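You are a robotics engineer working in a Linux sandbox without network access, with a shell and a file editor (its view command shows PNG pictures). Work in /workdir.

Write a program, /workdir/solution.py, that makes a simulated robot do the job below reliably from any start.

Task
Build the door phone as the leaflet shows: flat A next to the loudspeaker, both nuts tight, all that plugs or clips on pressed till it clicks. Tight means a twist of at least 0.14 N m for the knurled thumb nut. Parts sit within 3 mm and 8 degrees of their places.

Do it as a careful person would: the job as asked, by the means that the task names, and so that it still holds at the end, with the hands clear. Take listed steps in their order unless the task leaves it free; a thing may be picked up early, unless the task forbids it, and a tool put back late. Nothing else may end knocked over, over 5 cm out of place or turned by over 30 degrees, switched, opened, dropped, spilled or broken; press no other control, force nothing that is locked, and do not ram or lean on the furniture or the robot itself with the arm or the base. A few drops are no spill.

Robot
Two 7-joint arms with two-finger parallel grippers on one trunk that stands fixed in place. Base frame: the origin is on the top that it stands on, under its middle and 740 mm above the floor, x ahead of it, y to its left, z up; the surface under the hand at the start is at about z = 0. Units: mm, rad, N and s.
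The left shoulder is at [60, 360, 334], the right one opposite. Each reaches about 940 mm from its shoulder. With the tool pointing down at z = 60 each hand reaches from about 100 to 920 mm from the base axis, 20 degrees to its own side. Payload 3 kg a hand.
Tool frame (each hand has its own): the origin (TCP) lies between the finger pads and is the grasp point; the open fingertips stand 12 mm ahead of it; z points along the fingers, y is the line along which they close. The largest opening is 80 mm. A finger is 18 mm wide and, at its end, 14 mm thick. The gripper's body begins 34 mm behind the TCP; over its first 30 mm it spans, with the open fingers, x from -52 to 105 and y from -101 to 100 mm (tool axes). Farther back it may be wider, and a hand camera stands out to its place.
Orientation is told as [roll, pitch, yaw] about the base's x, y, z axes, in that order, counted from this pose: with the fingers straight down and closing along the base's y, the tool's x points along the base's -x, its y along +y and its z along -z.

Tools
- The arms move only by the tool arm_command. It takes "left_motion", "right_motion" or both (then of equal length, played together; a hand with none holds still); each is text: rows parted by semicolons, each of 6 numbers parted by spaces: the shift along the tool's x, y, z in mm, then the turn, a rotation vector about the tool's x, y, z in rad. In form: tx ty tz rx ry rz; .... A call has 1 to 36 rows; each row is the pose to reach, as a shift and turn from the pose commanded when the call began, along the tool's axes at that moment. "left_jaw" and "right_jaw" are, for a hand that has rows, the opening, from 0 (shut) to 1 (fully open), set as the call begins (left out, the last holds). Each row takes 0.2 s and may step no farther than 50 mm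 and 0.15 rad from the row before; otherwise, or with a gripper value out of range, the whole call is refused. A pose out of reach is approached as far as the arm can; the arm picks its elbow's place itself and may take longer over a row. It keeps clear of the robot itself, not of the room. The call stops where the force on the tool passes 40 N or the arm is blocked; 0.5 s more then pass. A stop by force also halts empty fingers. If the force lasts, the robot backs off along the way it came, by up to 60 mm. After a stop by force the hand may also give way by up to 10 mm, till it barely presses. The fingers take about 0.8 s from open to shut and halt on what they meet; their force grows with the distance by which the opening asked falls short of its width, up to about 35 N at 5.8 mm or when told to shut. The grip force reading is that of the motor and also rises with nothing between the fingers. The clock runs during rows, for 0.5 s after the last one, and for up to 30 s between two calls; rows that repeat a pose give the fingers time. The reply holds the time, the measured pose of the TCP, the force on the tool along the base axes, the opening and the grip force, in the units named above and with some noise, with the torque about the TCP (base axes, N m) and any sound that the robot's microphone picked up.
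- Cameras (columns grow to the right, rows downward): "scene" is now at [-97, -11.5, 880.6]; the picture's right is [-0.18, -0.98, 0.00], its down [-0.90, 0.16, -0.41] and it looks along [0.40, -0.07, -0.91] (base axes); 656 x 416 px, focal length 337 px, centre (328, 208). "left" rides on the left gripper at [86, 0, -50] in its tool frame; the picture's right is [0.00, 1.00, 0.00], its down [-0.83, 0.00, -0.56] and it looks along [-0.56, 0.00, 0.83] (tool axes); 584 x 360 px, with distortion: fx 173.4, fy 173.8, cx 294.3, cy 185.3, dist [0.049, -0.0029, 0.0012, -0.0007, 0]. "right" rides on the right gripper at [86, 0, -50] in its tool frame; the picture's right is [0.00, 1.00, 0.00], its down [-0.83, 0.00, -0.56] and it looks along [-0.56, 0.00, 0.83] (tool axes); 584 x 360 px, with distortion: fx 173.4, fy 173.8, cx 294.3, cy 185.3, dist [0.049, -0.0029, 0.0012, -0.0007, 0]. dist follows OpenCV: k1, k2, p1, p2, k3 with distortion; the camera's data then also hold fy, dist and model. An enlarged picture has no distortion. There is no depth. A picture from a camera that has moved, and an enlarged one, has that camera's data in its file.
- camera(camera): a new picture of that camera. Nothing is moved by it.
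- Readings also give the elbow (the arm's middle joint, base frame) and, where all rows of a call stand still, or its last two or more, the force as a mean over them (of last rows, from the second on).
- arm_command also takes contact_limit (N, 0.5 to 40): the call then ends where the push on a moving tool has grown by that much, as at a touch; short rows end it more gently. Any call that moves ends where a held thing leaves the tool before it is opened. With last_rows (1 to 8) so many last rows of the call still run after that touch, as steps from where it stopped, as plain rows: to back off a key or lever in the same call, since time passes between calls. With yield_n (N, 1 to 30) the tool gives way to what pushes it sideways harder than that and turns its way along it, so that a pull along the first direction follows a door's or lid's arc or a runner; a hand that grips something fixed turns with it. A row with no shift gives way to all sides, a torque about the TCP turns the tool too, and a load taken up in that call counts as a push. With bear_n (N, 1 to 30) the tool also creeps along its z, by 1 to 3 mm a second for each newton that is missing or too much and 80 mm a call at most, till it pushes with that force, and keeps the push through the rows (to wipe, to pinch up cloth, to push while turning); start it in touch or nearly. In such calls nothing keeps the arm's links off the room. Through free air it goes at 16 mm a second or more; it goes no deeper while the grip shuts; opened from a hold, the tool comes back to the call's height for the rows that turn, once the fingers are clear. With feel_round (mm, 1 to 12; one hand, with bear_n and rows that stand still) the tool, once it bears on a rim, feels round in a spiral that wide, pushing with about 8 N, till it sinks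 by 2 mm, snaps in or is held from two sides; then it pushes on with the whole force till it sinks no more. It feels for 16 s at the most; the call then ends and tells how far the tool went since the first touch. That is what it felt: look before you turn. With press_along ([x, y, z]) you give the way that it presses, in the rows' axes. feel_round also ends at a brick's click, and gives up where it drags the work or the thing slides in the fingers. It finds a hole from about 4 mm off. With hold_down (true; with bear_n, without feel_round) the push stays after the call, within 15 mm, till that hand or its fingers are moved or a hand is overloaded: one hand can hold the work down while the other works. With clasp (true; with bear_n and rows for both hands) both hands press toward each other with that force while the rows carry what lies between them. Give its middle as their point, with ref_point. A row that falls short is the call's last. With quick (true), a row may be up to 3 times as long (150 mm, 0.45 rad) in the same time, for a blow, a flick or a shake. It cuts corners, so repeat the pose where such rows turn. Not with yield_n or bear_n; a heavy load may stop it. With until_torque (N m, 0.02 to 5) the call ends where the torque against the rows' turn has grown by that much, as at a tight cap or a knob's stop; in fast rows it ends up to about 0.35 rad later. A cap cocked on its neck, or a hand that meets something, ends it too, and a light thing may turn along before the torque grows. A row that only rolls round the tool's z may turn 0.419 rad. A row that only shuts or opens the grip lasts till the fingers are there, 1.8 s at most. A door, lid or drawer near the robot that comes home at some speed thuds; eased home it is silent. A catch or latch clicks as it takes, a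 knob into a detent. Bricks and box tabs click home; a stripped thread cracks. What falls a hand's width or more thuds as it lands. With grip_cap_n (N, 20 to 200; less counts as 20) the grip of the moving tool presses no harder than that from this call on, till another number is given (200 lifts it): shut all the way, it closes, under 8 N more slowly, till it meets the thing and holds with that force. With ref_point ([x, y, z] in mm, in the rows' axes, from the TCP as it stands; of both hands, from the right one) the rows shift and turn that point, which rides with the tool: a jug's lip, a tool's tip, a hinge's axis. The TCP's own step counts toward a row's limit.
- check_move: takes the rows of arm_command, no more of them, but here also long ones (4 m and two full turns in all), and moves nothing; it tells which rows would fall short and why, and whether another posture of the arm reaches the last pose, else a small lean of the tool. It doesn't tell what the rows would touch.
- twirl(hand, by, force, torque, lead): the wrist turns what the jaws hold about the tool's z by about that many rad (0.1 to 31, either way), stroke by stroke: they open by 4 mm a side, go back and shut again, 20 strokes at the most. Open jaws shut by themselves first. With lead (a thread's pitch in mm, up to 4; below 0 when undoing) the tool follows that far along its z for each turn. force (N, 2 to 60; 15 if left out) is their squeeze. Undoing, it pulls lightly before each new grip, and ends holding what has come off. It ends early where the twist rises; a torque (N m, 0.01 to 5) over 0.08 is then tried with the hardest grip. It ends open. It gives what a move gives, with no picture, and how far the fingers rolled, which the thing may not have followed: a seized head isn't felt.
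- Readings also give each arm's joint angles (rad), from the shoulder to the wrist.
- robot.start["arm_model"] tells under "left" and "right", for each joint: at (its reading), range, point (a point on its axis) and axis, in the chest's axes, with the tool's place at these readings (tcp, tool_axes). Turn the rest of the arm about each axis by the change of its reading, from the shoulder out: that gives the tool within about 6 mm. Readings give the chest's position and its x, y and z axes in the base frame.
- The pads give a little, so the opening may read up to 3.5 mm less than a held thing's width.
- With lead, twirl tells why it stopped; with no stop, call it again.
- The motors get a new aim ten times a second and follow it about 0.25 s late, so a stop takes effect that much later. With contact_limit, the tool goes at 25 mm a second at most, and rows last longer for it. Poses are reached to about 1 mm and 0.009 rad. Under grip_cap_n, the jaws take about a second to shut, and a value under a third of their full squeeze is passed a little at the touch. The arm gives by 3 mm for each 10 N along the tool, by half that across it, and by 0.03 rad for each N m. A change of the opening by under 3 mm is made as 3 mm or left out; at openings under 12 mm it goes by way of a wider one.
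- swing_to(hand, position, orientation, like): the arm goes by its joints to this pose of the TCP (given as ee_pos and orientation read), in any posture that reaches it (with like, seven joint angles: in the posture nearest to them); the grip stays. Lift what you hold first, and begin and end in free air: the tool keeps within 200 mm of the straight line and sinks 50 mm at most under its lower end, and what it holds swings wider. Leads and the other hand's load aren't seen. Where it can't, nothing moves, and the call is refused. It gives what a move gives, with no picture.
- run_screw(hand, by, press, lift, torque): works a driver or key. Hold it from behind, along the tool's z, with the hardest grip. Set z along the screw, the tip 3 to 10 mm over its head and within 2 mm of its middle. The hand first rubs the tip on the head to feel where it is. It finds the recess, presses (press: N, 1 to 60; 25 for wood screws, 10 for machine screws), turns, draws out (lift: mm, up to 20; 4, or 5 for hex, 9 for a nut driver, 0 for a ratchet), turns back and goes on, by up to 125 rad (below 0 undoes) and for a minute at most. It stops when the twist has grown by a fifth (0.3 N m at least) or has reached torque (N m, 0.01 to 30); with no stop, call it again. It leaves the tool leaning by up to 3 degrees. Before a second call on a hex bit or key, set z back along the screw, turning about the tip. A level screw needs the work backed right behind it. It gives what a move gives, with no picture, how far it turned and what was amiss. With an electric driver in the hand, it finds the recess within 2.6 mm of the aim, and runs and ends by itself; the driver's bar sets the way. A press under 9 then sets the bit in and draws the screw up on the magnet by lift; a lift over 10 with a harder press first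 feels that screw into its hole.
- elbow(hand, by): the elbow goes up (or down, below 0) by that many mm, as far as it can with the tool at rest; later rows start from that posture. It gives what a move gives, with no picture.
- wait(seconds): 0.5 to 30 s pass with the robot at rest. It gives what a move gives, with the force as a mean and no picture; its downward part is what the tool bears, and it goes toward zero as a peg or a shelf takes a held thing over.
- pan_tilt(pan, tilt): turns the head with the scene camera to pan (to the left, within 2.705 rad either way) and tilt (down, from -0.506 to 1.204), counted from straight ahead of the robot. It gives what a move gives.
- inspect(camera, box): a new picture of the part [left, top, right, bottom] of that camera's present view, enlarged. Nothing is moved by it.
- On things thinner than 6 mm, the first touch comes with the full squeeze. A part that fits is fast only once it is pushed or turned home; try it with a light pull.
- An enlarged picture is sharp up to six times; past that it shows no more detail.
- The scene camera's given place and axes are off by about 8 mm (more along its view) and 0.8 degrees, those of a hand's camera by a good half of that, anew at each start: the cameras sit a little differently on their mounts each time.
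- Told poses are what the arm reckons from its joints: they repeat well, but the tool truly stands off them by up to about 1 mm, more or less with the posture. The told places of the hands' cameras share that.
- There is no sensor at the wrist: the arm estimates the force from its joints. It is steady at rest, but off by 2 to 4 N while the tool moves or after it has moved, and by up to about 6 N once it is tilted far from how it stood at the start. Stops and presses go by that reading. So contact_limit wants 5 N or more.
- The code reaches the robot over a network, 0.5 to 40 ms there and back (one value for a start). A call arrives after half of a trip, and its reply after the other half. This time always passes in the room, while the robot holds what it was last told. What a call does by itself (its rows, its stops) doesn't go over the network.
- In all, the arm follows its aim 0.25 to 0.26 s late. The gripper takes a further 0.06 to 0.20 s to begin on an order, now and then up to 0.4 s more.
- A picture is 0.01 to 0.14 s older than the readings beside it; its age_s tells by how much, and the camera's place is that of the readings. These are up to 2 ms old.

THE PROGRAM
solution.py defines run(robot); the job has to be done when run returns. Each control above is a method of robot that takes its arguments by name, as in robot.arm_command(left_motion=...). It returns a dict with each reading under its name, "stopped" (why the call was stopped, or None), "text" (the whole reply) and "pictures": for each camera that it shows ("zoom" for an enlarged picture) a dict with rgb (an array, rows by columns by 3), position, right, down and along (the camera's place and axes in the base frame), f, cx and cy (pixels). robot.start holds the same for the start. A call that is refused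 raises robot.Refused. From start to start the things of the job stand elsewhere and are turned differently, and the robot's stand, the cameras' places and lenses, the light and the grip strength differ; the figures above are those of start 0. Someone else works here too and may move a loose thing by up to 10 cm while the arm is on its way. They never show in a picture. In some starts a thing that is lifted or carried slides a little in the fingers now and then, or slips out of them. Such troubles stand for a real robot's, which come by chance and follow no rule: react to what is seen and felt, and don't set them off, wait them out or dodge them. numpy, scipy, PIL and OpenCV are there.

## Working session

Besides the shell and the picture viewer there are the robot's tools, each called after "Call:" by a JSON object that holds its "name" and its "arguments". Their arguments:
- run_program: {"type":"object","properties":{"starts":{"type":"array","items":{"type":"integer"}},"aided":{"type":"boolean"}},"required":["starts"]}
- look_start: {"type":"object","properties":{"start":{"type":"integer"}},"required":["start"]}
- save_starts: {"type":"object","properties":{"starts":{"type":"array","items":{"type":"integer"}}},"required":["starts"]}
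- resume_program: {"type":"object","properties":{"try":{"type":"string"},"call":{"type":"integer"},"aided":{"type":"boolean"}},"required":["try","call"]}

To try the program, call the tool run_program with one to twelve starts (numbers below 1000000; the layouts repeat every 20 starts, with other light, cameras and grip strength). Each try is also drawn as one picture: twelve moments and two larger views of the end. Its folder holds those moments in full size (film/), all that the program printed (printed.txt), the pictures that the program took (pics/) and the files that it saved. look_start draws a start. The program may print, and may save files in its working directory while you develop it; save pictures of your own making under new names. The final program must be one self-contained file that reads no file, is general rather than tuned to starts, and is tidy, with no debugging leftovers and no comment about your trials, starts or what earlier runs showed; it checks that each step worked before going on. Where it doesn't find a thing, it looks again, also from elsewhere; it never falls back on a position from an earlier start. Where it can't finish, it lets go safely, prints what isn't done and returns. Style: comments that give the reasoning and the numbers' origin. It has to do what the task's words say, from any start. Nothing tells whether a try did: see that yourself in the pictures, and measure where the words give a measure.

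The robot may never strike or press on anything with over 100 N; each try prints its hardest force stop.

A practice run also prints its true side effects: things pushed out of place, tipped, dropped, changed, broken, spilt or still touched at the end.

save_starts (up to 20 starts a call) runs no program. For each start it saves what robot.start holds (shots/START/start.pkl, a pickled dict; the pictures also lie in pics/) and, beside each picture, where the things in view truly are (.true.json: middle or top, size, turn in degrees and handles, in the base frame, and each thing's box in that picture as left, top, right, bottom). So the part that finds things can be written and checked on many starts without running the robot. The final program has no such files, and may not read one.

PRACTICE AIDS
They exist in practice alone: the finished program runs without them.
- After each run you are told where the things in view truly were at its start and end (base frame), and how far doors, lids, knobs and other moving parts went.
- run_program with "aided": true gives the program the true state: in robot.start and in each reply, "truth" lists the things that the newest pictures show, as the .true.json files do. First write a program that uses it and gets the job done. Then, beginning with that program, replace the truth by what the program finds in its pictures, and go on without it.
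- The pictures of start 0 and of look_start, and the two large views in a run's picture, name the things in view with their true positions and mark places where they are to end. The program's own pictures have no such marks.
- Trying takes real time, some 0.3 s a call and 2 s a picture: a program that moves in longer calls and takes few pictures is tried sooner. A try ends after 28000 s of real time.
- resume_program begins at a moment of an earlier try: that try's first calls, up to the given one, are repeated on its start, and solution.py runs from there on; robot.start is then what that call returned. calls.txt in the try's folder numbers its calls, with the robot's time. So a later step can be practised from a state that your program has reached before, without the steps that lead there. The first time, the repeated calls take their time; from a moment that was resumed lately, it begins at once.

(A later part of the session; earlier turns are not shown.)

```bash
cd /workdir && wc -l src/*.py dev/*.py && cat src/a_geom.py
```

```text
   180 src/a_geom.py
   344 src/b_fit.py
   128 src/c_shapes.py
   149 src/d_parts.py
   218 src/e_arm.py
   202 src/f_rig.py
   119 src/g_setup.py
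   165 src/h_find.py
   266 src/i_plan.py
    73 dev/base0.py
     5 dev/build.py
    11 dev/crops.py
    10 dev/d_cal.py
    22 dev/d_ch2.py
    27 dev/d_chassis.py
    32 dev/d_cover.py
    16 dev/d_leaf.py
    26 dev/d_nests.py
    32 dev/d_parts.py
    17 dev/d_sw.py
    28 dev/dims.py
    46 dev/kin.py
    18 dev/layouts.py
    19 dev/lib.py
    20 dev/mont.py
    13 dev/prep.py
     9 dev/prep_old.py
    15 dev/rec.py
    21 dev/rect.py
     5 dev/show_set.py
    11 dev/st_rows.py
    24 dev/t_cal.py
    19 dev/t_cal2.py
    34 dev/t_col.py
    27 dev/t_find.py
    17 dev/t_plan.py
    10 dev/t_scene.py
    29 dev/t_search.py
    28 dev/x1.py
     9 dev/x2.py
    24 dev/x3.py
    19 dev/x4.py
    11 dev/x_data.py
    31 dev/x_survey.py
    62 dev/xb.py
  2591 total
import functools
import itertools
from dataclasses import dataclass, field

import cv2
import numpy as np
from scipy.optimize import least_squares
from scipy.spatial.transform import Rotation

# ---------------------------------------------------------------------------
# Poses: 4 x 4 matrices, mm and rad
# ---------------------------------------------------------------------------

EX, EY, EZ = np.eye(3)
DOWN = np.diag([-1.0, 1.0, -1.0])  # the tool's axes at orientation [0, 0, 0]


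def pose(position=(0, 0, 0), axes=None):
    result = np.eye(4)
    result[:3, 3] = position
    if axes is not None:
        result[:3, :3] = axes
    return result


def turn(vector):
    return Rotation.from_rotvec(vector).as_matrix()


def turn_vector(axes):
    return Rotation.from_matrix(axes).as_rotvec()


def inverse(frame):
    return pose(-frame[:3, :3].T @ frame[:3, 3], frame[:3, :3].T)


def place(frame, points):
    return np.asarray(points, float) @ frame[:3, :3].T + frame[:3, 3]


def shifted(frame, shift):
    return pose(frame[:3, 3] + shift, frame[:3, :3])


def nudged(frame, step):
    """The frame after a shift and a turn along its own axes."""
    return frame @ pose(step[:3], turn(step[3:]))


def step_between(start, end):
    relative = inverse(start) @ end
    return np.r_[relative[:3, 3], turn_vector(relative[:3, :3])]


def unit(vector):
    return vector / np.maximum(np.linalg.norm(vector, axis=-1, keepdims=True), 1e-9)


def angle_between(a, b):
    return np.arccos(np.clip(unit(a) @ unit(b), -1, 1))


def shortest_turn(a, b):
    """The least rotation that takes direction a to direction b."""
    axis = np.cross(a, b)
    if np.linalg.norm(axis) < 1e-6:
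        axis = np.cross(a, EX if abs(a[0]) < 0.9 else EY)
    return turn(unit(axis) * angle_between(a, b))


def frame_along(z, y_hint):
    x = unit(np.cross(y_hint, z))
    return np.c_[x, np.cross(unit(z), x), unit(z)]


# ---------------------------------------------------------------------------
# Shapes: outlines swept along z, with sample points on edges and faces
# ---------------------------------------------------------------------------


def ring(diameter, z, at=(0, 0), sides=24):
    angle = np.arange(sides) * 2 * np.pi / sides
    return np.c_[at[0] + diameter / 2 * np.cos(angle),
                 at[1] + diameter / 2 * np.sin(angle), np.full(sides, float(z))]


def rect(width, length, z, at=(0, 0)):
    corners = np.array([[1, 1], [-1, 1], [-1, -1], [1, -1]]) * [width / 2, length / 2]
    return np.c_[corners + at, np.full(4, float(z))]


def sweep(*items):
    """Faces between successive outlines: outline, colour, outline, ...

    The outlines run anticlockwise and follow the surface from below, up the
    outside and in over the top. A colour at either end closes that end.
    Returns a list of (corners, colour).
    """
    faces = []
    for i, colour in enumerate(items):
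        if not isinstance(colour, str):
            continue
        if i == 0:
            faces.append((items[1][::-1], colour))
        elif i == len(items) - 1:
            faces.append((items[-2], colour))
        else:
            low, high = items[i - 1], items[i + 1]
            for k in range(len(low)):
                faces.append((np.array([low[k - 1], low[k], high[k], high[k - 1]]), colour))
    return faces


class Shape:
    """A surface of flat convex faces, and what a camera sees of it. The backing's edges don't count."""

    def __init__(self, faces, spacing=1.0, backing=()):
        self.faces, self.spacing = faces, spacing
        triangles, self.colours, edges = [], [], {}
        for corners, colour in [*faces, *backing]:
            triangles += [corners[[0, k - 1, k]] for k in range(2, len(corners))]
            self.colours += [colour] * (len(corners) - 2)
        for corners, colour in faces:
            normal = unit(np.cross(corners, np.roll(corners, -1, 0)).sum(0))
            for k in range(len(corners)):
                ends = corners[k - 1], corners[k]
                key = frozenset(tuple(np.round(end, 3)) for end in ends)
                edges.setdefault(key, (ends, []))[1].append((normal, colour))
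        self.triangles = np.array(triangles)
        self.colours = np.array(self.colours)
        self.corners = np.unique(self.triangles.reshape(-1, 3), axis=0)
        self.middle = (self.corners.min(0) + self.corners.max(0)) / 2
        self.radius = np.linalg.norm(self.corners - self.middle, axis=1).max()

        self.ends = np.array([ends for ends, _ in edges.values()])
        sides = [(met[0], met[-1], len(met)) for _, met in edges.values()]
        normals = np.array([[a[0], b[0]] for a, b, _ in sides])
        # Facets of a round wall (15 degrees apart) show only as its outline.
        crease = np.array([count == 1 or a[1] != b[1] or a[0] @ b[0] < 0.8
                           for a, b, count in sides])
        run = self.ends[:, 1] - self.ends[:, 0]
        length = np.linalg.norm(run, axis=1)
        counts = np.maximum(1, np.round(length / spacing)).astype(int)
        self.edge = np.repeat(np.arange(len(counts)), counts)
        self.share = np.concatenate([(np.arange(n) + 0.5) / n for n in counts])
        self.points = self.ends[self.edge, 0] + self.share[:, None] * run[self.edge]
        self.tangents = unit(run)[self.edge]
        self.normals, self.crease = normals[self.edge], crease[self.edge]
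        self.weights = (length / counts / spacing)[self.edge]

    def hits(self, eye, targets):
        """First face on the ray from eye to each target: (share of the way, index)."""
        a = self.triangles[:, 0] - eye
        b, c = self.triangles[:, 1] - eye, self.triangles[:, 2] - eye
        normal = np.cross(b - a, c - a)
        depth = (a * normal).sum(1)
        front = np.flatnonzero(depth < 0)
        a, b, c, rays = a[front], b[front], c[front], targets - eye
        ray, face = np.nonzero((rays @ np.cross(a, b).T <= 0) & (rays @ np.cross(b, c).T <= 0)
                               & (rays @ np.cross(c, a).T <= 0))
        face = front[face]
        share = depth[face] / np.minimum((rays[ray] * normal[face]).sum(1), -1e-9)
        shares, faces = np.full(len(rays), np.inf), np.zeros(len(rays), int)
        nearest_last = np.argsort(-share)
        shares[ray[nearest_last]], faces[ray[nearest_last]] = share[nearest_last], face[nearest_last]
        return shares, faces

    def hides(self, eye, targets, slack=0.4):
        return self.hits(eye, targets)[0] < 1 - slack / np.linalg.norm(targets - eye, axis=1)

    def visible_edges(self, eye, among=True):
        facing = np.einsum("nij,nj->ni", self.normals, eye - self.points) > 0
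        shown = np.flatnonzero(np.where(self.crease, facing.any(1), facing[:, 0] != facing[:, 1]) & among)
        return shown[~self.hides(eye, self.points[shown])]

    def colours_seen(self, eye, targets):
        """The colour on the ray to each target; "" where it misses the shape."""
        share, index = self.hits(eye, targets)
        return np.where(np.isfinite(share), self.colours[index], "")
```

```bash
cd /workdir && cat src/b_fit.py
```

```text
# ---------------------------------------------------------------------------
# Pictures, and fitting a shape's edges to them
# ---------------------------------------------------------------------------


# Each paint's RGB at a middling exposure, and how dim or bright it gets in shade or glare.
PAINTS = {"dark": ((48, 50, 54), 0, 85), "grey": ((86, 84, 86), 55, 140), "steel": ((150, 150, 154), 55, 255),
          "white": ((205, 205, 208), 110, 255), "cream": ((165, 158, 138), 80, 240), "glass": ((46, 57, 92), 30, 130),
          "red": ((181, 68, 64), 35, 210), "yellow": ((206, 170, 50), 45, 210), "teal": ((61, 155, 167), 40, 200),
          "blue": ((72, 94, 160), 35, 180), "green": ((67, 96, 85), 25, 140)}
UNKNOWN = "unknown"  # the paint of holes and mirroring faces, which show whatever is there
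PAINT_NUMBER = {name: number for number, name in enumerate(PAINTS)}
EDGE_WAYS = 8
MARGIN = 100  # blank pixels round the maps, for stencils that reach beyond the picture


def chroma(rgb):
    """Colour ratios that stay the same in light and shade."""
    levels = np.log(np.asarray(rgb, np.float32) + 15)
    return levels[..., 0] - levels[..., 1], levels[..., 2] - levels[..., 1]


def likeness(rgb, paint):
    """From 0 to 1: how well each pixel passes for that paint."""
    typical, dimmest, brightest = PAINTS[paint]
    (a, b), (want_a, want_b) = chroma(rgb), chroma(typical)
    size = np.hypot(want_a, want_b)
    # Glare and deep shade wash a colour out, to about half of its strength.
    strength = np.clip((a * want_a + b * want_b) / max(size ** 2, 1e-4), 0.55, 1.35)
    miss = ((a - strength * want_a) ** 2 + (b - strength * want_b) ** 2) / (0.1 + 0.08 * size) ** 2
    level = rgb.mean(-1)
    return np.exp(-0.5 * (miss + ((level - np.clip(level, dimmest, brightest)) / 12) ** 2))


def faint(one, other):
    """Is an edge between these paints ("" for the surroundings) likely to be faint?"""
    return (one == other) | (np.isin(one, ("", UNKNOWN)) & np.isin(other, ("", UNKNOWN)))


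def edge_maps(rgb):
    """From 0 to 1, for each of eight directions: is there a step across it near this pixel?"""
    levels = cv2.GaussianBlur(np.log(rgb + 30), (0, 0), 0.8)
    dx, dy = (cv2.Sobel(levels, -1, *order, scale=1 / 8) for order in ((1, 0), (0, 1)))
    xx, xy, yy = (dx * dx).sum(2), (dx * dy).sum(2), (dy * dy).sum(2)
    # Grain and soft shadows stay under 0.03 a pixel; a part's outline has 0.12 and more.
    strength = np.clip((np.sqrt(xx + yy) - 0.03) / 0.1, 0, 1)
    maps = []
    for angle in np.arange(EDGE_WAYS) * 2 * np.pi / EDGE_WAYS:
        aligned = ((xx - yy) * np.cos(angle) + 2 * xy * np.sin(angle)) / (xx + yy + 1e-9)
        maps.append(cv2.blur((strength * np.maximum(aligned, 0) ** 2).astype(np.float32), (3, 3)))
    return maps


class View:
    """A picture with its camera's frame (x right, y down, z along the view)."""

    def __init__(self, picture, frame):
        self.rgb = np.ascontiguousarray(picture["rgb"]).astype(np.float32)
        self.frame = frame
        self.focal = np.array([picture["f"], picture.get("fy", picture["f"])])
        # The told centre counts from the picture's edge, arrays from the first pixel's middle.
        self.centre = np.array([picture["cx"], picture["cy"]]) - 0.5
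        self.bend = picture.get("dist", (0, 0))[:2]
        self.size = np.array(self.rgb.shape[1::-1])
        self.screens = []  # (shape, frame) of things that may stand in the way
        self.forget_cues()
        self.explain([])

    @property
    def eye(self):
        return self.frame[:3, 3]

    def project(self, points):
        local = (points - self.eye) @ self.frame[:3, :3]
        flat = local[..., :2] / np.maximum(local[..., 2:], 1.0)
        spread = np.minimum((flat ** 2).sum(-1, keepdims=True), 8.0)
        return self.centre + self.focal * flat * (1 + spread * (self.bend[0] + spread * self.bend[1]))

    def inside(self, pixels, margin=0):
        return ((pixels >= margin) & (pixels <= self.size - 1 - margin)).all(-1)

    def scale(self, point):
        """Pixels a millimetre at that point."""
        return self.focal[0] / max((point - self.eye) @ self.frame[:3, 2], 1.0)

    def sample(self, pixels):
        pixels = pixels.astype(np.float32)
        return cv2.remap(self.rgb, pixels[..., 0], pixels[..., 1], cv2.INTER_LINEAR,
                         borderMode=cv2.BORDER_REPLICATE)

    def cues(self, point, cell):
        """Maps of edges and paints, with pixels of about cell mm at that point; and their scale."""
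        shrink = 1 / max(1, round(self.scale(point) * cell))
        if shrink not in self.all_cues:
            rgb = cv2.resize(self.rgb, None, fx=shrink, fy=shrink, interpolation=cv2.INTER_AREA)
            smooth = cv2.GaussianBlur(rgb, (0, 0), 0.7)
            self.all_cues[shrink] = np.float32(edge_maps(rgb) + [likeness(smooth, paint) for paint in PAINTS])
        if shrink not in self.open_cues:
            maps = self.all_cues[shrink]
            maps = maps * cv2.resize(self.unexplained, maps.shape[:0:-1], interpolation=cv2.INTER_AREA)
            self.open_cues[shrink] = np.pad(maps, ((0, 0), (MARGIN, MARGIN), (MARGIN, MARGIN)))
        return self.open_cues[shrink], shrink

    def forget_cues(self):
        self.all_cues, self.open_cues = {}, {}

    def explain(self, things):
        """Blank out these (shape, frame) and no others, so that a search doesn't take them for something else."""
        covered = np.zeros(self.rgb.shape[:2], np.uint8)
        for shape, frame in things:
            triangles = place(frame, shape.triangles)
            ahead = ((triangles - self.eye) @ self.frame[:3, 2] > 10).all(1)
            for corners in np.round(self.project(triangles[ahead])).astype(np.int32):
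                cv2.fillConvexPoly(covered, corners, 1)
        self.unexplained = 1 - np.float32(cv2.dilate(covered, np.ones((5, 5))))
        self.open_cues = {}

    def clear(self, points):
        """Which of these points no screen hides."""
        shown = np.ones(len(points), bool)
        for shape, frame in self.screens:
            back = inverse(frame)
            shown &= ~shape.hides(place(back, self.eye), place(back, points))
        return shown


def mosaic(views, centre, reach, scale=1.7):
    """Pictures from one standpoint, joined into one that looks straight down on centre +- reach (x, y)."""
    eye, size = views[0].eye, np.round(2 * scale * np.array(reach)).astype(int)
    corner = centre[:2] + np.array(reach) * [-1, 1]
    column, row = np.meshgrid(*(np.arange(count) + 0.5 for count in size))
    ground = np.stack([corner[0] + column / scale, corner[1] - row / scale, 0 * row], -1)
    total, weights = 0, 0
    for view in views:
        pixels = view.project(ground)
        # Each picture fades out toward its border, so that no seam shows; sharper ones count more.
        room = np.minimum(pixels, view.size - 1 - pixels).min(-1, keepdims=True)
        weight = np.exp(np.clip(room, -150, 25) / 4) * view.focal[0] ** 6
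        total, weights = total + weight * view.sample(pixels), weights + weight
    cx, cy = scale * (eye[:2] - corner) * [1, -1]
    joined = View({"rgb": total / weights, "f": scale * eye[2], "cx": cx, "cy": cy}, pose(eye, np.diag([1.0, -1, -1])))
    joined.screens = views[0].screens
    return joined


class EdgeMatch:
    """For each visible edge point of a shape, the steps in the picture across that edge."""

    CHOICES = 3

    def __init__(self, shape, frame, view, reach):
        self.view = view
        eye = place(inverse(frame), view.eye)
        index = shape.visible_edges(eye, view.inside(view.project(place(frame, shape.points)), 3))
        self.index = index = index[view.clear(place(frame, shape.points[index]))]
        if not len(index):
            return
        self.points = shape.points[index]
        world = place(frame, self.points)
        self.scale = view.scale(world.mean(0))
        self.pixels = view.project(world)
        along = view.project(place(frame, self.points + shape.tangents[index])) - self.pixels
        self.weights = shape.weights[index] * np.minimum(np.linalg.norm(along, axis=1) / self.scale, 1)
        along = unit(along)
        self.across = along[:, ::-1] * [1, -1]

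        # Between two paints the step has a known direction; within one paint it is only shading.
        aside = unit(np.cross(shape.tangents[index], self.points - eye)) * 0.25
        sides = [shape.colours_seen(eye, self.points + way * aside) for way in (-1, 1)]
        paints = [np.array([PAINTS[colour][0] if colour not in ("", "steel", UNKNOWN) else (np.nan,) * 3
                            for colour in side]) for side in sides]
        expected = unit(np.nan_to_num((paints[1] - paints[0]) / (paints[1] + paints[0] + 60)))
        self.weights = self.weights * np.where(faint(*sides), 0.3, 1)

        span = int(reach * self.scale) + 3
        offsets = np.arange(-span, span + 1)
        line = self.pixels[:, None] + offsets[:, None] * self.across[:, None]
        # Averaging along the edge takes out the grain.
        gap = np.clip(self.scale / 4, 0.7, 2.0)
        profile = sum(view.sample(line + k * gap * along[:, None]) for k in (-2, -1, 0, 1, 2)) / 5
        change = profile[:, 2:] - profile[:, :-2]
        slope = np.linalg.norm(change, axis=2)
        slope *= np.einsum("nkc,nc->nk", change, expected) >= 0
        before, here, after = slope[:, :-2], slope[:, 1:-1], slope[:, 2:]
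        # Steps count against the local brightness, as dark parts have faint edges.
        peaks = ((here >= before) & (here > after)) * here / (profile[:, 2:-2].mean(2) + 30)
        best = np.argsort(-peaks, axis=1)[:, :self.CHOICES]
        before, here, after, peaks = (np.take_along_axis(x, best, 1) for x in (before, here, after, peaks))
        fine = 0.5 * (before - after) / np.minimum(before - 2 * here + after, -1e-9)
        self.offsets = offsets[2:-2][best] + np.clip(fine, -0.5, 0.5)
        # Grain gives steps up to about 0.05; from 0.25 on an edge is beyond doubt.
        self.strengths = np.clip((peaks - 0.05) / 0.2, 0, 1)

    def moved(self, world):
        """How far, in mm across the edge, the points have moved in the picture."""
        return ((self.view.project(world) - self.pixels) * self.across).sum(-1) / self.scale

    def misses(self, world, tolerance):
        """Distance in mm from each point to its likeliest step, and the trust in that."""
        tolerance = max(tolerance, 0.7 / self.scale)
        miss = self.offsets / self.scale - self.moved(world)[:, None]
        trust = self.strengths / (1 + (miss / tolerance) ** 2) ** 2
        rows, best = np.arange(len(miss)), trust.argmax(1)
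        return miss[rows, best], trust[rows, best] * self.weights


@dataclass
class Fit:
    """A fitted frame, the share of the visible edges that was found, their length, and what they tell."""

    frame: np.ndarray
    found: float
    length: float
    information: np.ndarray


def fit_edges(shape, frame, views, slack, reaches=(2.5, 1.2, 0.7)):
    """Move the frame till the shape's edges lie on the pictures' edges.

    slack is a 6 x 6 information matrix that holds the frame near its first value.
    """
    first = frame
    probes = np.diag([0.05] * 3 + [0.002] * 3)
    for reach in reaches:
        matches = [EdgeMatch(shape, frame, view, reach) for view in views]
        matches = [match for match in matches if len(match.index) > 5]
        if not matches:
            return Fit(first, 0.0, 0.0, np.zeros((6, 6)))
        slopes = [np.stack([m.moved(place(nudged(frame, probe), m.points)) / probe.sum()
                            for probe in probes], 1) for m in matches]
        for tolerance in reach * np.array([0.8, 0.6, 0.45, 0.35]):
            gained, pull = np.zeros((6, 6)), slack @ step_between(frame, first)
            for match, slope in zip(matches, slopes):
                miss, trust = match.misses(place(frame, match.points), tolerance)
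                # Neighbouring points err alike, so each counts as good to 0.3 mm or 2 px only.
                weighted = slope.T * trust / max(0.3, 2 / match.scale) ** 2
                gained += weighted @ slope
                pull += weighted @ miss
            frame = nudged(frame, np.linalg.solve(gained + slack, pull))
    found = sum(m.misses(place(frame, m.points), max(0.6, 1.6 / m.scale))[1].sum() for m in matches)
    weight = sum(m.weights.sum() for m in matches)
    return Fit(frame, found / weight, weight * shape.spacing / len(matches), gained)


def leeway(frame, axes, shifts, turns):
    """Information matrix for expected errors (mm, rad) along the given axes."""
    local = np.kron(np.eye(2), frame[:3, :3].T @ axes)
    return local @ np.diag(1 / np.r_[shifts, turns] ** 2) @ local.T


# ---------------------------------------------------------------------------
# Searching a picture for a shape
# ---------------------------------------------------------------------------


def spread_directions(count):
    height = 1 - (2 * np.arange(count) + 1) / count
    angle = np.arange(count) * np.pi * (3 - np.sqrt(5))
    return np.c_[np.sqrt(1 - height ** 2) * np.cos(angle), np.sqrt(1 - height ** 2) * np.sin(angle), height]


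SIGHT_LINES = spread_directions(400)  # 10 degrees apart
EDGE_MARKS, FACE_MARKS, RIM_MARKS = 64, 48, 24


def picked(weights, count):
    """So many indices, spread evenly over the weights."""
    total = np.cumsum(weights)
    return np.searchsorted(total, (np.arange(count) + 0.5) / count * total[-1])


@functools.lru_cache(maxsize=None)
def stencil(shape, sight_line):
    """What to expect of a shape from that side.

    Returns marks on its edges, on its faces and just outside its outline; the
    edges' tangents; and the paint that a face has and its surroundings lack.
    """
    toward = SIGHT_LINES[sight_line]
    eye = shape.middle + toward * max(300, 3 * shape.radius)
    index = shape.visible_edges(eye)
    points, tangents = shape.points[index], shape.tangents[index]
    aside = np.cross(tangents, unit(eye - points))
    length, aside = shape.weights[index] * np.linalg.norm(aside, axis=1), unit(aside)
    left, right = (shape.colours_seen(eye, points + way * 0.25 * aside) for way in (-1, 1))
    edges = picked(length * np.where(faint(left, right), 0.2, 1), EDGE_MARKS)
    rim = picked(length * (left != right) * np.where((left == "") | (right == ""), 1, 0.01), RIM_MARKS)
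    outside = points[rim] + aside[rim] * np.where(left[rim] == "", -2.5, 2.5)[:, None]

    axes = frame_along(toward, EY)
    flat = (shape.corners - shape.middle) @ axes
    grid = np.stack(np.meshgrid(*np.linspace(flat.min(0), flat.max(0), 36).T[:2], 0), -1).reshape(-1, 3)
    rays = shape.middle + grid @ axes.T - eye
    share, face = shape.hits(eye, eye + rays)
    hit = np.isfinite(share) & (shape.colours[face] != UNKNOWN)
    surface, paints = eye + rays[hit] * share[hit, None], shape.colours[face[hit]]
    # A small patch of its own paint tells more than its area would suggest.
    _, group, area = np.unique(paints, return_inverse=True, return_counts=True)
    order = np.argsort(group, kind="stable")
    faces = order[picked(area[group[order]] ** -0.5, FACE_MARKS)]
    paints = np.r_[paints[faces], np.where(left == "", right, left)[rim]]
    return (np.vstack([points[edges], surface[faces], outside]), tangents[edges],
            np.array([PAINT_NUMBER.get(paint, PAINT_NUMBER["steel"]) for paint in paints]))


def stencil_scores(shape, view, frames, shifts, cell):
    """How well the picture bears out each frame (rows) after each shift (columns), up to 1."""
    axes, origins = frames[:, :3, :3], frames[:, None, :3, 3]
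    middle = (axes @ shape.middle).mean(0) + origins.mean((0, 1))
    lines = ((view.eye - middle) @ axes @ SIGHT_LINES.T).argmax(1)
    marks, tangents, paints = (np.array(x) for x in zip(*(stencil(shape, line) for line in lines)))
    marks = marks @ np.swapaxes(axes, 1, 2) + origins
    pixels = view.project(marks)
    along = view.project(marks[:, :EDGE_MARKS] + tangents @ np.swapaxes(axes, 1, 2)) - pixels[:, :EDGE_MARKS]
    ways = np.round(np.arctan2(-along[..., 0], along[..., 1]) / np.pi * EDGE_WAYS).astype(int) % EDGE_WAYS

    maps, shrink = view.cues(middle, cell)
    _, height, width = maps.shape
    cells = np.round((pixels + 0.5) * shrink - 0.5).astype(int) + MARGIN
    cells = np.clip(cells, MARGIN // 2, np.array([width, height]) - 1 - MARGIN // 2)
    steps = np.round((view.project(middle + shifts) - view.project(middle)) * shrink).astype(int)
    steps = np.clip(steps, -MARGIN // 2, MARGIN // 2) @ [1, width]
    places = np.c_[ways, EDGE_WAYS + paints] * height * width + cells @ [1, width]
    weights = np.repeat([0.5 / EDGE_MARKS, 0.5 / FACE_MARKS, -0.25 / RIM_MARKS], [EDGE_MARKS, FACE_MARKS, RIM_MARKS])
    scores = np.zeros((len(frames), len(shifts)), np.float32)
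    for column, weight in zip(places.T, np.float32(weights)):
        scores += weight * maps.ravel().take(column[:, None] + steps)
    return scores


def grid_shifts(reach, step, axes=np.eye(3)):
    """A square of shifts in the plane of the first two axes."""
    ticks = np.arange(-(reach // step), reach // step + 1) * step
    return np.array(list(itertools.product(ticks, ticks, [0]))) @ axes.T


def best_placings(shape, view, frames, shifts, count, cell=0.65):
    """The likeliest few of these frames, each with its best shift, as (score, frame)."""
    frames = np.array(frames)
    scores = stencil_scores(shape, view, frames, shifts, cell)
    order = np.argsort(-scores.max(1))[:count]
    return [(scores[k].max(), shifted(frames[k], shifts[scores[k].argmax()])) for k in order]
```

```bash
cd /workdir && cat src/c_shapes.py src/d_parts.py
```

```text
# ---------------------------------------------------------------------------
# What the things look like. All sizes were measured in enlarged pictures.
# A part's frame has its origin under its foot and is turned as the chassis is
# when the part sits right: x runs from the TOP end down the door phone.
# ---------------------------------------------------------------------------

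CAMERA_X, SPEAKER_X, FLATS_X, FOB_X, STUD_X = -90, -48, (-8, 24, 56), 92, 122
PLATE_Y, PUSH_Y = 9, -15.5
BOARD_SIZE, BOARD_TOP = (720, 270), 9.0
DECAL = 0.05  # prints lie this much above their face


def solid(outline, size, low, high, colour, at=(0, 0)):
    return sweep(colour, outline(*size, low, at), colour, outline(*size, high, at), colour)


def socket(outline, outer, inner, floor, top, colour, at, lead=0.0):
    """A wall round a hole, with a bevel that leads into it."""
    mouth = [outline(*np.add(inner, 2 * lead), top, at), colour] if lead else []
    return sweep(outline(*outer, floor, at), colour, outline(*outer, top, at), colour, *mouth,
                 outline(*inner, top - 1.2 * lead, at), colour, outline(*inner, floor, at))


def base_faces():
    return solid(rect, (284, 66), 0, 4, "dark") + solid(rect, (270, 52), 4, 10, "dark")


def socket_faces():
    faces = (socket(rect, (27, 27), (20.8, 20.8), 10, 16, "cream", (CAMERA_X, 0), 0.9)
             + socket(ring, (43.2,), (37,), 10, 15, "cream", (SPEAKER_X, 0), 0.9)
             + socket(rect, (25, 33), (18.7, 26.7), 10, 16, "cream", (FOB_X, 0), 0.9))
    for x in FLATS_X:
        faces += socket(rect, (16, 28), (11.6, 23.7), 10, 18, "cream", (x, PLATE_Y), 0.9)
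        faces += socket(ring, (14.3,), (8.6,), 10, 18, "cream", (x, PUSH_Y), 0.9)
    for at in ((-STUD_X, 0), (STUD_X, 0)):
        faces += sweep(ring(9.2, 10, at), "dark", ring(9.2, 31, at), "dark", ring(5, 31, at), "steel",
                       ring(5, 40.5, at), "steel", ring(3, 42, at), "steel")
    return faces


def camera_faces():
    return (solid(rect, (20, 20), 0, 5, "dark") + solid(rect, (30, 30), 5, 17, "green")
            + sweep(ring(14, 17), "dark", ring(14, 28.2), "dark", ring(12.4, 29), "dark", ring(8, 29), "glass")
            + [(rect(18, 4, 17 + DECAL, (0, -12.2)), "white")])


def speaker_faces():
    return sweep("steel", ring(36, 0), "steel", ring(36, 15), "steel", ring(31, 15), "dark", ring(10, 15), "grey")


def fob_faces():
    # From afar the coil's three turns blur into one band.
    coil = sweep(ring(24.7, 19 + DECAL, (0, 2.6)), UNKNOWN, ring(14.2, 19 + DECAL, (0, 2.6)))
    return (solid(rect, (18, 26), 0, 5, "dark") + solid(rect, (28, 40), 5, 19, "blue") + coil
            + [(rect(18.4, 4.1, 19 + DECAL, (0, -16.9)), "white")])


def plate_faces(colour):
    return solid(rect, (11, 23), 0, 7, colour) + solid(rect, (14, 26), 7, 25, colour)


def push_faces():
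    return sweep("dark", ring(6, 0), "dark", ring(8, 1), "dark", ring(8, 7), "steel", ring(13, 7), "steel",
                 ring(13, 25), "steel", ring(11, 26), UNKNOWN)


def cover_faces():
    top = 30 + DECAL
    holes = [ring(6.6, top, (x, 0)) for x in (-STUD_X, STUD_X)] + [ring(16, top, (CAMERA_X, 0))]
    for x in FLATS_X:
        holes += [rect(16, 28, top, (x, PLATE_Y)), ring(15, top, (x, PUSH_Y))]
    return (sweep("steel", rect(276, 58, 0), UNKNOWN, rect(276, 58, 30), "steel")
            + [(rect(28, 42, top, (FOB_X, 0)), "grey")] + [(hole, UNKNOWN) for hole in holes])


def nut_faces():
    return sweep("dark", ring(20, 0), "dark", ring(20, 14.5), "dark", ring(19.3, 15), "dark")


def bezel_faces():
    return sweep("dark", ring(26, 0), "dark", ring(26, 11), "dark", ring(24, 12), "dark", ring(18, 12), "glass")


def hood_faces():
    """Three walls 3 mm thick; the side walls slope down toward the open end."""
    half = np.array([[32.5, 32.5, 30], [-5, 32.5, 52], [-32.5, 32.5, 52]])
    outside = np.vstack([half, half[::-1] * [1, -1, 1]])
    inside = outside - np.c_[[0, 0, -3, -3, 0, 0], np.sign(outside[:, 1]) * 3, np.zeros(6)]
    high = np.vstack([outside, inside[::-1]])
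    low = high * [1, 1, 0]
    strips = [[k, k + 1, 10 - k, 11 - k] for k in range(5)]
    return (sweep(low, "dark", high) + [(high[strip], "dark") for strip in strips]
            + [(low[strip[::-1]], "dark") for strip in strips])


# The board's nests for the parts, as (outer size, hole, place), and the chassis' cradle; in the chassis' frame.
NESTS = ([((30, 38), (19, 27), (-315, -20)), ((32, 32), (21, 21), (-250, -20))]
         + [((20, 20), (8.5, 8.5), (x, 25)) for x in (190, 245, 300)]
         + [((23, 35), (12, 24), (x, -35)) for x in (190, 245, 300)])
NEST_HEIGHT, CRADLE, BOARD_MIDDLE = 8, (297, 79), (0, 50)


def nest_faces():
    faces = socket(rect, CRADLE, (287, 69), 0, 4, "dark", (0, 0))
    for outer, hole, at in NESTS:
        faces += socket(rect, outer, hole, 0, NEST_HEIGHT, "dark", at)
    return faces


# The leaflet is a sheet that leans back at 60 degrees; its frame lies on the table, in the sheet's plane.
LEAFLET_SIZE, LEAFLET_SHEET = (420, 300), pose(axes=turn(EX * np.pi / 3))


def leaflet_faces():
    """The sheet, and the boldest patches in its drawing of the finished phone."""
    faces = [(rect(*LEAFLET_SIZE, 0, (0, 155)), "white"), (rect(182, 42, DECAL, (100, 50)), "grey"),
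             (rect(18, 27, 2 * DECAL, (160, 50)), "dark"), (ring(16, 2 * DECAL, (42, 50)), "glass")]
    faces += [(rect(10, 18, 2 * DECAL, (x, 55.5)), colour) for x, colour in ((95, "red"), (116, "yellow"), (136, "teal"))]
    return [(place(LEAFLET_SHEET, corners), colour) for corners, colour in faces]


# The strokes of the word FLAT on a name plate, in mm along and across the line of text.
LETTERING = np.array([[-9.9, -2, -9.9, 2], [-9.9, 1.85, -7.3, 1.85], [-9.9, -0.15, -7.4, -0.15],
                      [-6, -2, -6, 2], [-6, -1.85, -3.4, -1.85],
                      [-2.5, -2, -0.85, 2], [-0.85, 2, 0.8, -2], [-1.9, -0.75, 0.2, -0.75],
                      [1.4, 1.85, 4.6, 1.85], [3, -2, 3, 2]])


# ---------------------------------------------------------------------------
# The parts: their bulk, where they can be gripped, and where they belong
# ---------------------------------------------------------------------------


def block(size, low, high, at=(0, 0)):
    """A box, or with one size a cylinder, as (frame, size, is round)."""
    return pose([*at, (low + high) / 2]), (size[0], size[-1], high - low), len(size) == 1


def placed_blocks(frame, blocks):
    return [(frame @ own, size, is_round) for own, size, is_round in blocks]


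@dataclass(eq=False)
class Kind:
    """One kind of part.

    grips: (block, axis) for each pair of faces that the jaws can take.
    rests: the part's directions that point up when it lies still on a level top, the usual one first.
    seats: where its foot ends up, in the chassis' frame.
    entry: how far it goes in from the first possible touch.
    symmetry: how often it looks the same in a full turn; 0 if it is round.
    """

    name: str
    shape: Shape
    blocks: list
    grips: list
    rests: list
    seats: list
    entry: float
    symmetry: int = 1
    clicks: bool = False
    paint: str = "dark"


def round_kind(name, faces, diameter, height, seats, entry, rests=(EZ, -EZ), shank=0, **more):
    whole = block((diameter,), 0, height)
    return Kind(name, Shape(faces, 0.7), [whole], [(block((diameter,), shank, height), 1), (whole, 2)],
                rests, seats, entry, symmetry=0, **more)


def plate_kind(letter, colour, x):
    body, whole = block((14, 26), 7, 25), block((14, 26), 0, 25)
    return Kind(f"name plate {letter}", Shape(plate_faces(colour), 0.7), [whole],
                [(body, 1), (body, 0), (block((11, 23), 0, 25), 2)], (EZ, EX, EY, -EZ), [(x, PLATE_Y, 11)], 7,
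                symmetry=2, paint=colour)


CAMERA_BODY, LENS, FOB_BODY = block((30, 30), 5, 17), block((14,), 17, 29), block((28, 40), 5, 19)
HOOD_WALLS = [block((3, 65), 0, 52, (-31, 0))] + [
    block((length, 3), 0, height, (length / 2 - 32.5, y)) for y in (-31, 31) for length, height in ((45, 52), (65, 42))]

CAMERA = Kind("camera module", Shape(camera_faces(), 0.7), [block((30, 30), 0, 17), LENS],
              [(CAMERA_BODY, 1), (CAMERA_BODY, 0), (LENS, 1)], (EZ,), [(CAMERA_X, 0, 11)], 5, clicks=True)
SPEAKER = round_kind("loudspeaker", speaker_faces(), 36, 15, [(SPEAKER_X, 0, 10)], 5)
FOB = Kind("fob reader", Shape(fob_faces(), 0.7), [block((28, 40), 0, 19)],
           [(FOB_BODY, 1), (FOB_BODY, 0), (block((18, 26), 0, 19), 2)], (EZ, -EZ, EX, -EX), [(FOB_X, 0, 11)], 5,
           clicks=True, paint="blue")
PLATES = [plate_kind(*plate) for plate in zip("ABC", ("red", "yellow", "teal"), FLATS_X)]
PUSH = round_kind("bell push", push_faces(), 13, 26, [(x, PUSH_Y, 11) for x in FLATS_X], 7, rests=(EX, -EZ), shank=7,
                  paint="steel")
# The cover is taken at its middle, as the pads can't keep it level from elsewhere.
COVER = Kind("cover", Shape(cover_faces()), [block((276, 58), 0, 30)], [(block((14, 58), 0, 30), 1)], (EZ,),
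             [(0, 0, 4)], 20, paint="steel")
NUT = round_kind("thumb nut", nut_faces(), 20, 15, [(x, 0, 34) for x in (-STUD_X, STUD_X)], 8, rests=(EZ, EX))
BEZEL = round_kind("lens bezel", bezel_faces(), 26, 12, [(CAMERA_X, 0, 34)], 6, clicks=True)
# The hood is stiff only near its closed end.
HOOD = Kind("rain hood", Shape(hood_faces()), HOOD_WALLS,
            [(block((26, 65), 0, 52, (-18, 0)), 1), (block((3, 20), 0, 52, (-31, 0)), 0)], (EZ, EX, EY, -EY),
            [(-109, 0, 4)], 30, clicks=True)

# In the order of the leaflet's steps.
KINDS = [CAMERA, SPEAKER, FOB, *PLATES, PUSH, COVER, NUT, BEZEL, HOOD]

FIXTURE = Shape(base_faces() + socket_faces() + nest_faces(), 2)
LEAFLET = Shape(leaflet_faces(), 2)
# Board, nests and chassis in the chassis' frame; then the heap of cloth and the post beyond the board's TOP end.
BENCH = ([block(BOARD_SIZE, -BOARD_TOP, 0, BOARD_MIDDLE), block(CRADLE, 0, 5), block((270, 52), 0, 10),
          block((27, 27), 0, 16, (CAMERA_X, 0)), block((43.4,), 0, 15, (SPEAKER_X, 0)),
          block((25, 33), 0, 16, (FOB_X, 0))]
         + [block(outer, 0, NEST_HEIGHT, at) for outer, _, at in NESTS]
         + [block((16, 46), 0, 18, (x, 0)) for x in FLATS_X]
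         + [block((size,), 0, top, (x, 0)) for x in (-STUD_X, STUD_X) for size, top in ((9, 31), (5, 42))]
         + [block((230,), -BOARD_TOP, 70, (-489, 121)), block((170,), 0, 135, (-489, 121)),
            block((140,), 0, 900, (-710, 210))])
TABLE = block((4000, 4000), -100, 0)
LEAFLET_BLOCKS = placed_blocks(LEAFLET_SHEET, [block(LEAFLET_SIZE, -150, 0, (0, 155))])


@functools.lru_cache(maxsize=2)
def assembly(seated):
    """The chassis with these parts built in. Its base is dark on dark and rounded, so its edges would mislead."""
    faces = socket_faces()
    for kind, seat in seated:
        faces += [(corners + seat, colour) for corners, colour in kind.shape.faces]
    return Shape(faces, backing=base_faces())


@dataclass(eq=False)
class Part:
    """A part and where it was last seen; hold is the tool's pose in its frame while a hand has it."""

    kind: Kind
    frame: np.ndarray
    score: float = 0.0
    views: list = field(default_factory=list)
    hand: str = None
    hold: np.ndarray = None
    width: float = 0.0

    @property
    def middle(self):
        return place(self.frame, self.kind.shape.middle)


class Scene:
    """Where everything is believed to be."""

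    def __init__(self):
        self.chassis = self.leaflet = None
        self.loose = []  # parts that lie about
        self.seated = ()  # (kind, seat) of the parts that are built in

    def seat_frame(self, seat):
        return self.chassis @ pose(seat)

    def items(self, without=None):
        """(kind, frame) of all parts that aren't in a hand."""
        return ([(kind, self.seat_frame(seat)) for kind, seat in self.seated]
                + [(part.kind, part.frame) for part in self.loose if part is not without])

    def blocks(self, without=None):
        blocks = [TABLE]
        if self.chassis is not None:
            blocks += placed_blocks(self.chassis, BENCH)
        if self.leaflet is not None:
            blocks += placed_blocks(self.leaflet, LEAFLET_BLOCKS)
        for kind, frame in self.items(without):
            blocks += placed_blocks(frame, kind.blocks)
        return blocks

    def level(self, points, margin=0.0):
        """Height of the table, or of the board for places within that margin of it."""
        local = place(inverse(self.chassis), points)[..., :2] - BOARD_MIDDLE
        return BOARD_TOP * (np.abs(local) < np.divide(BOARD_SIZE, 2) + margin).all(-1)
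```

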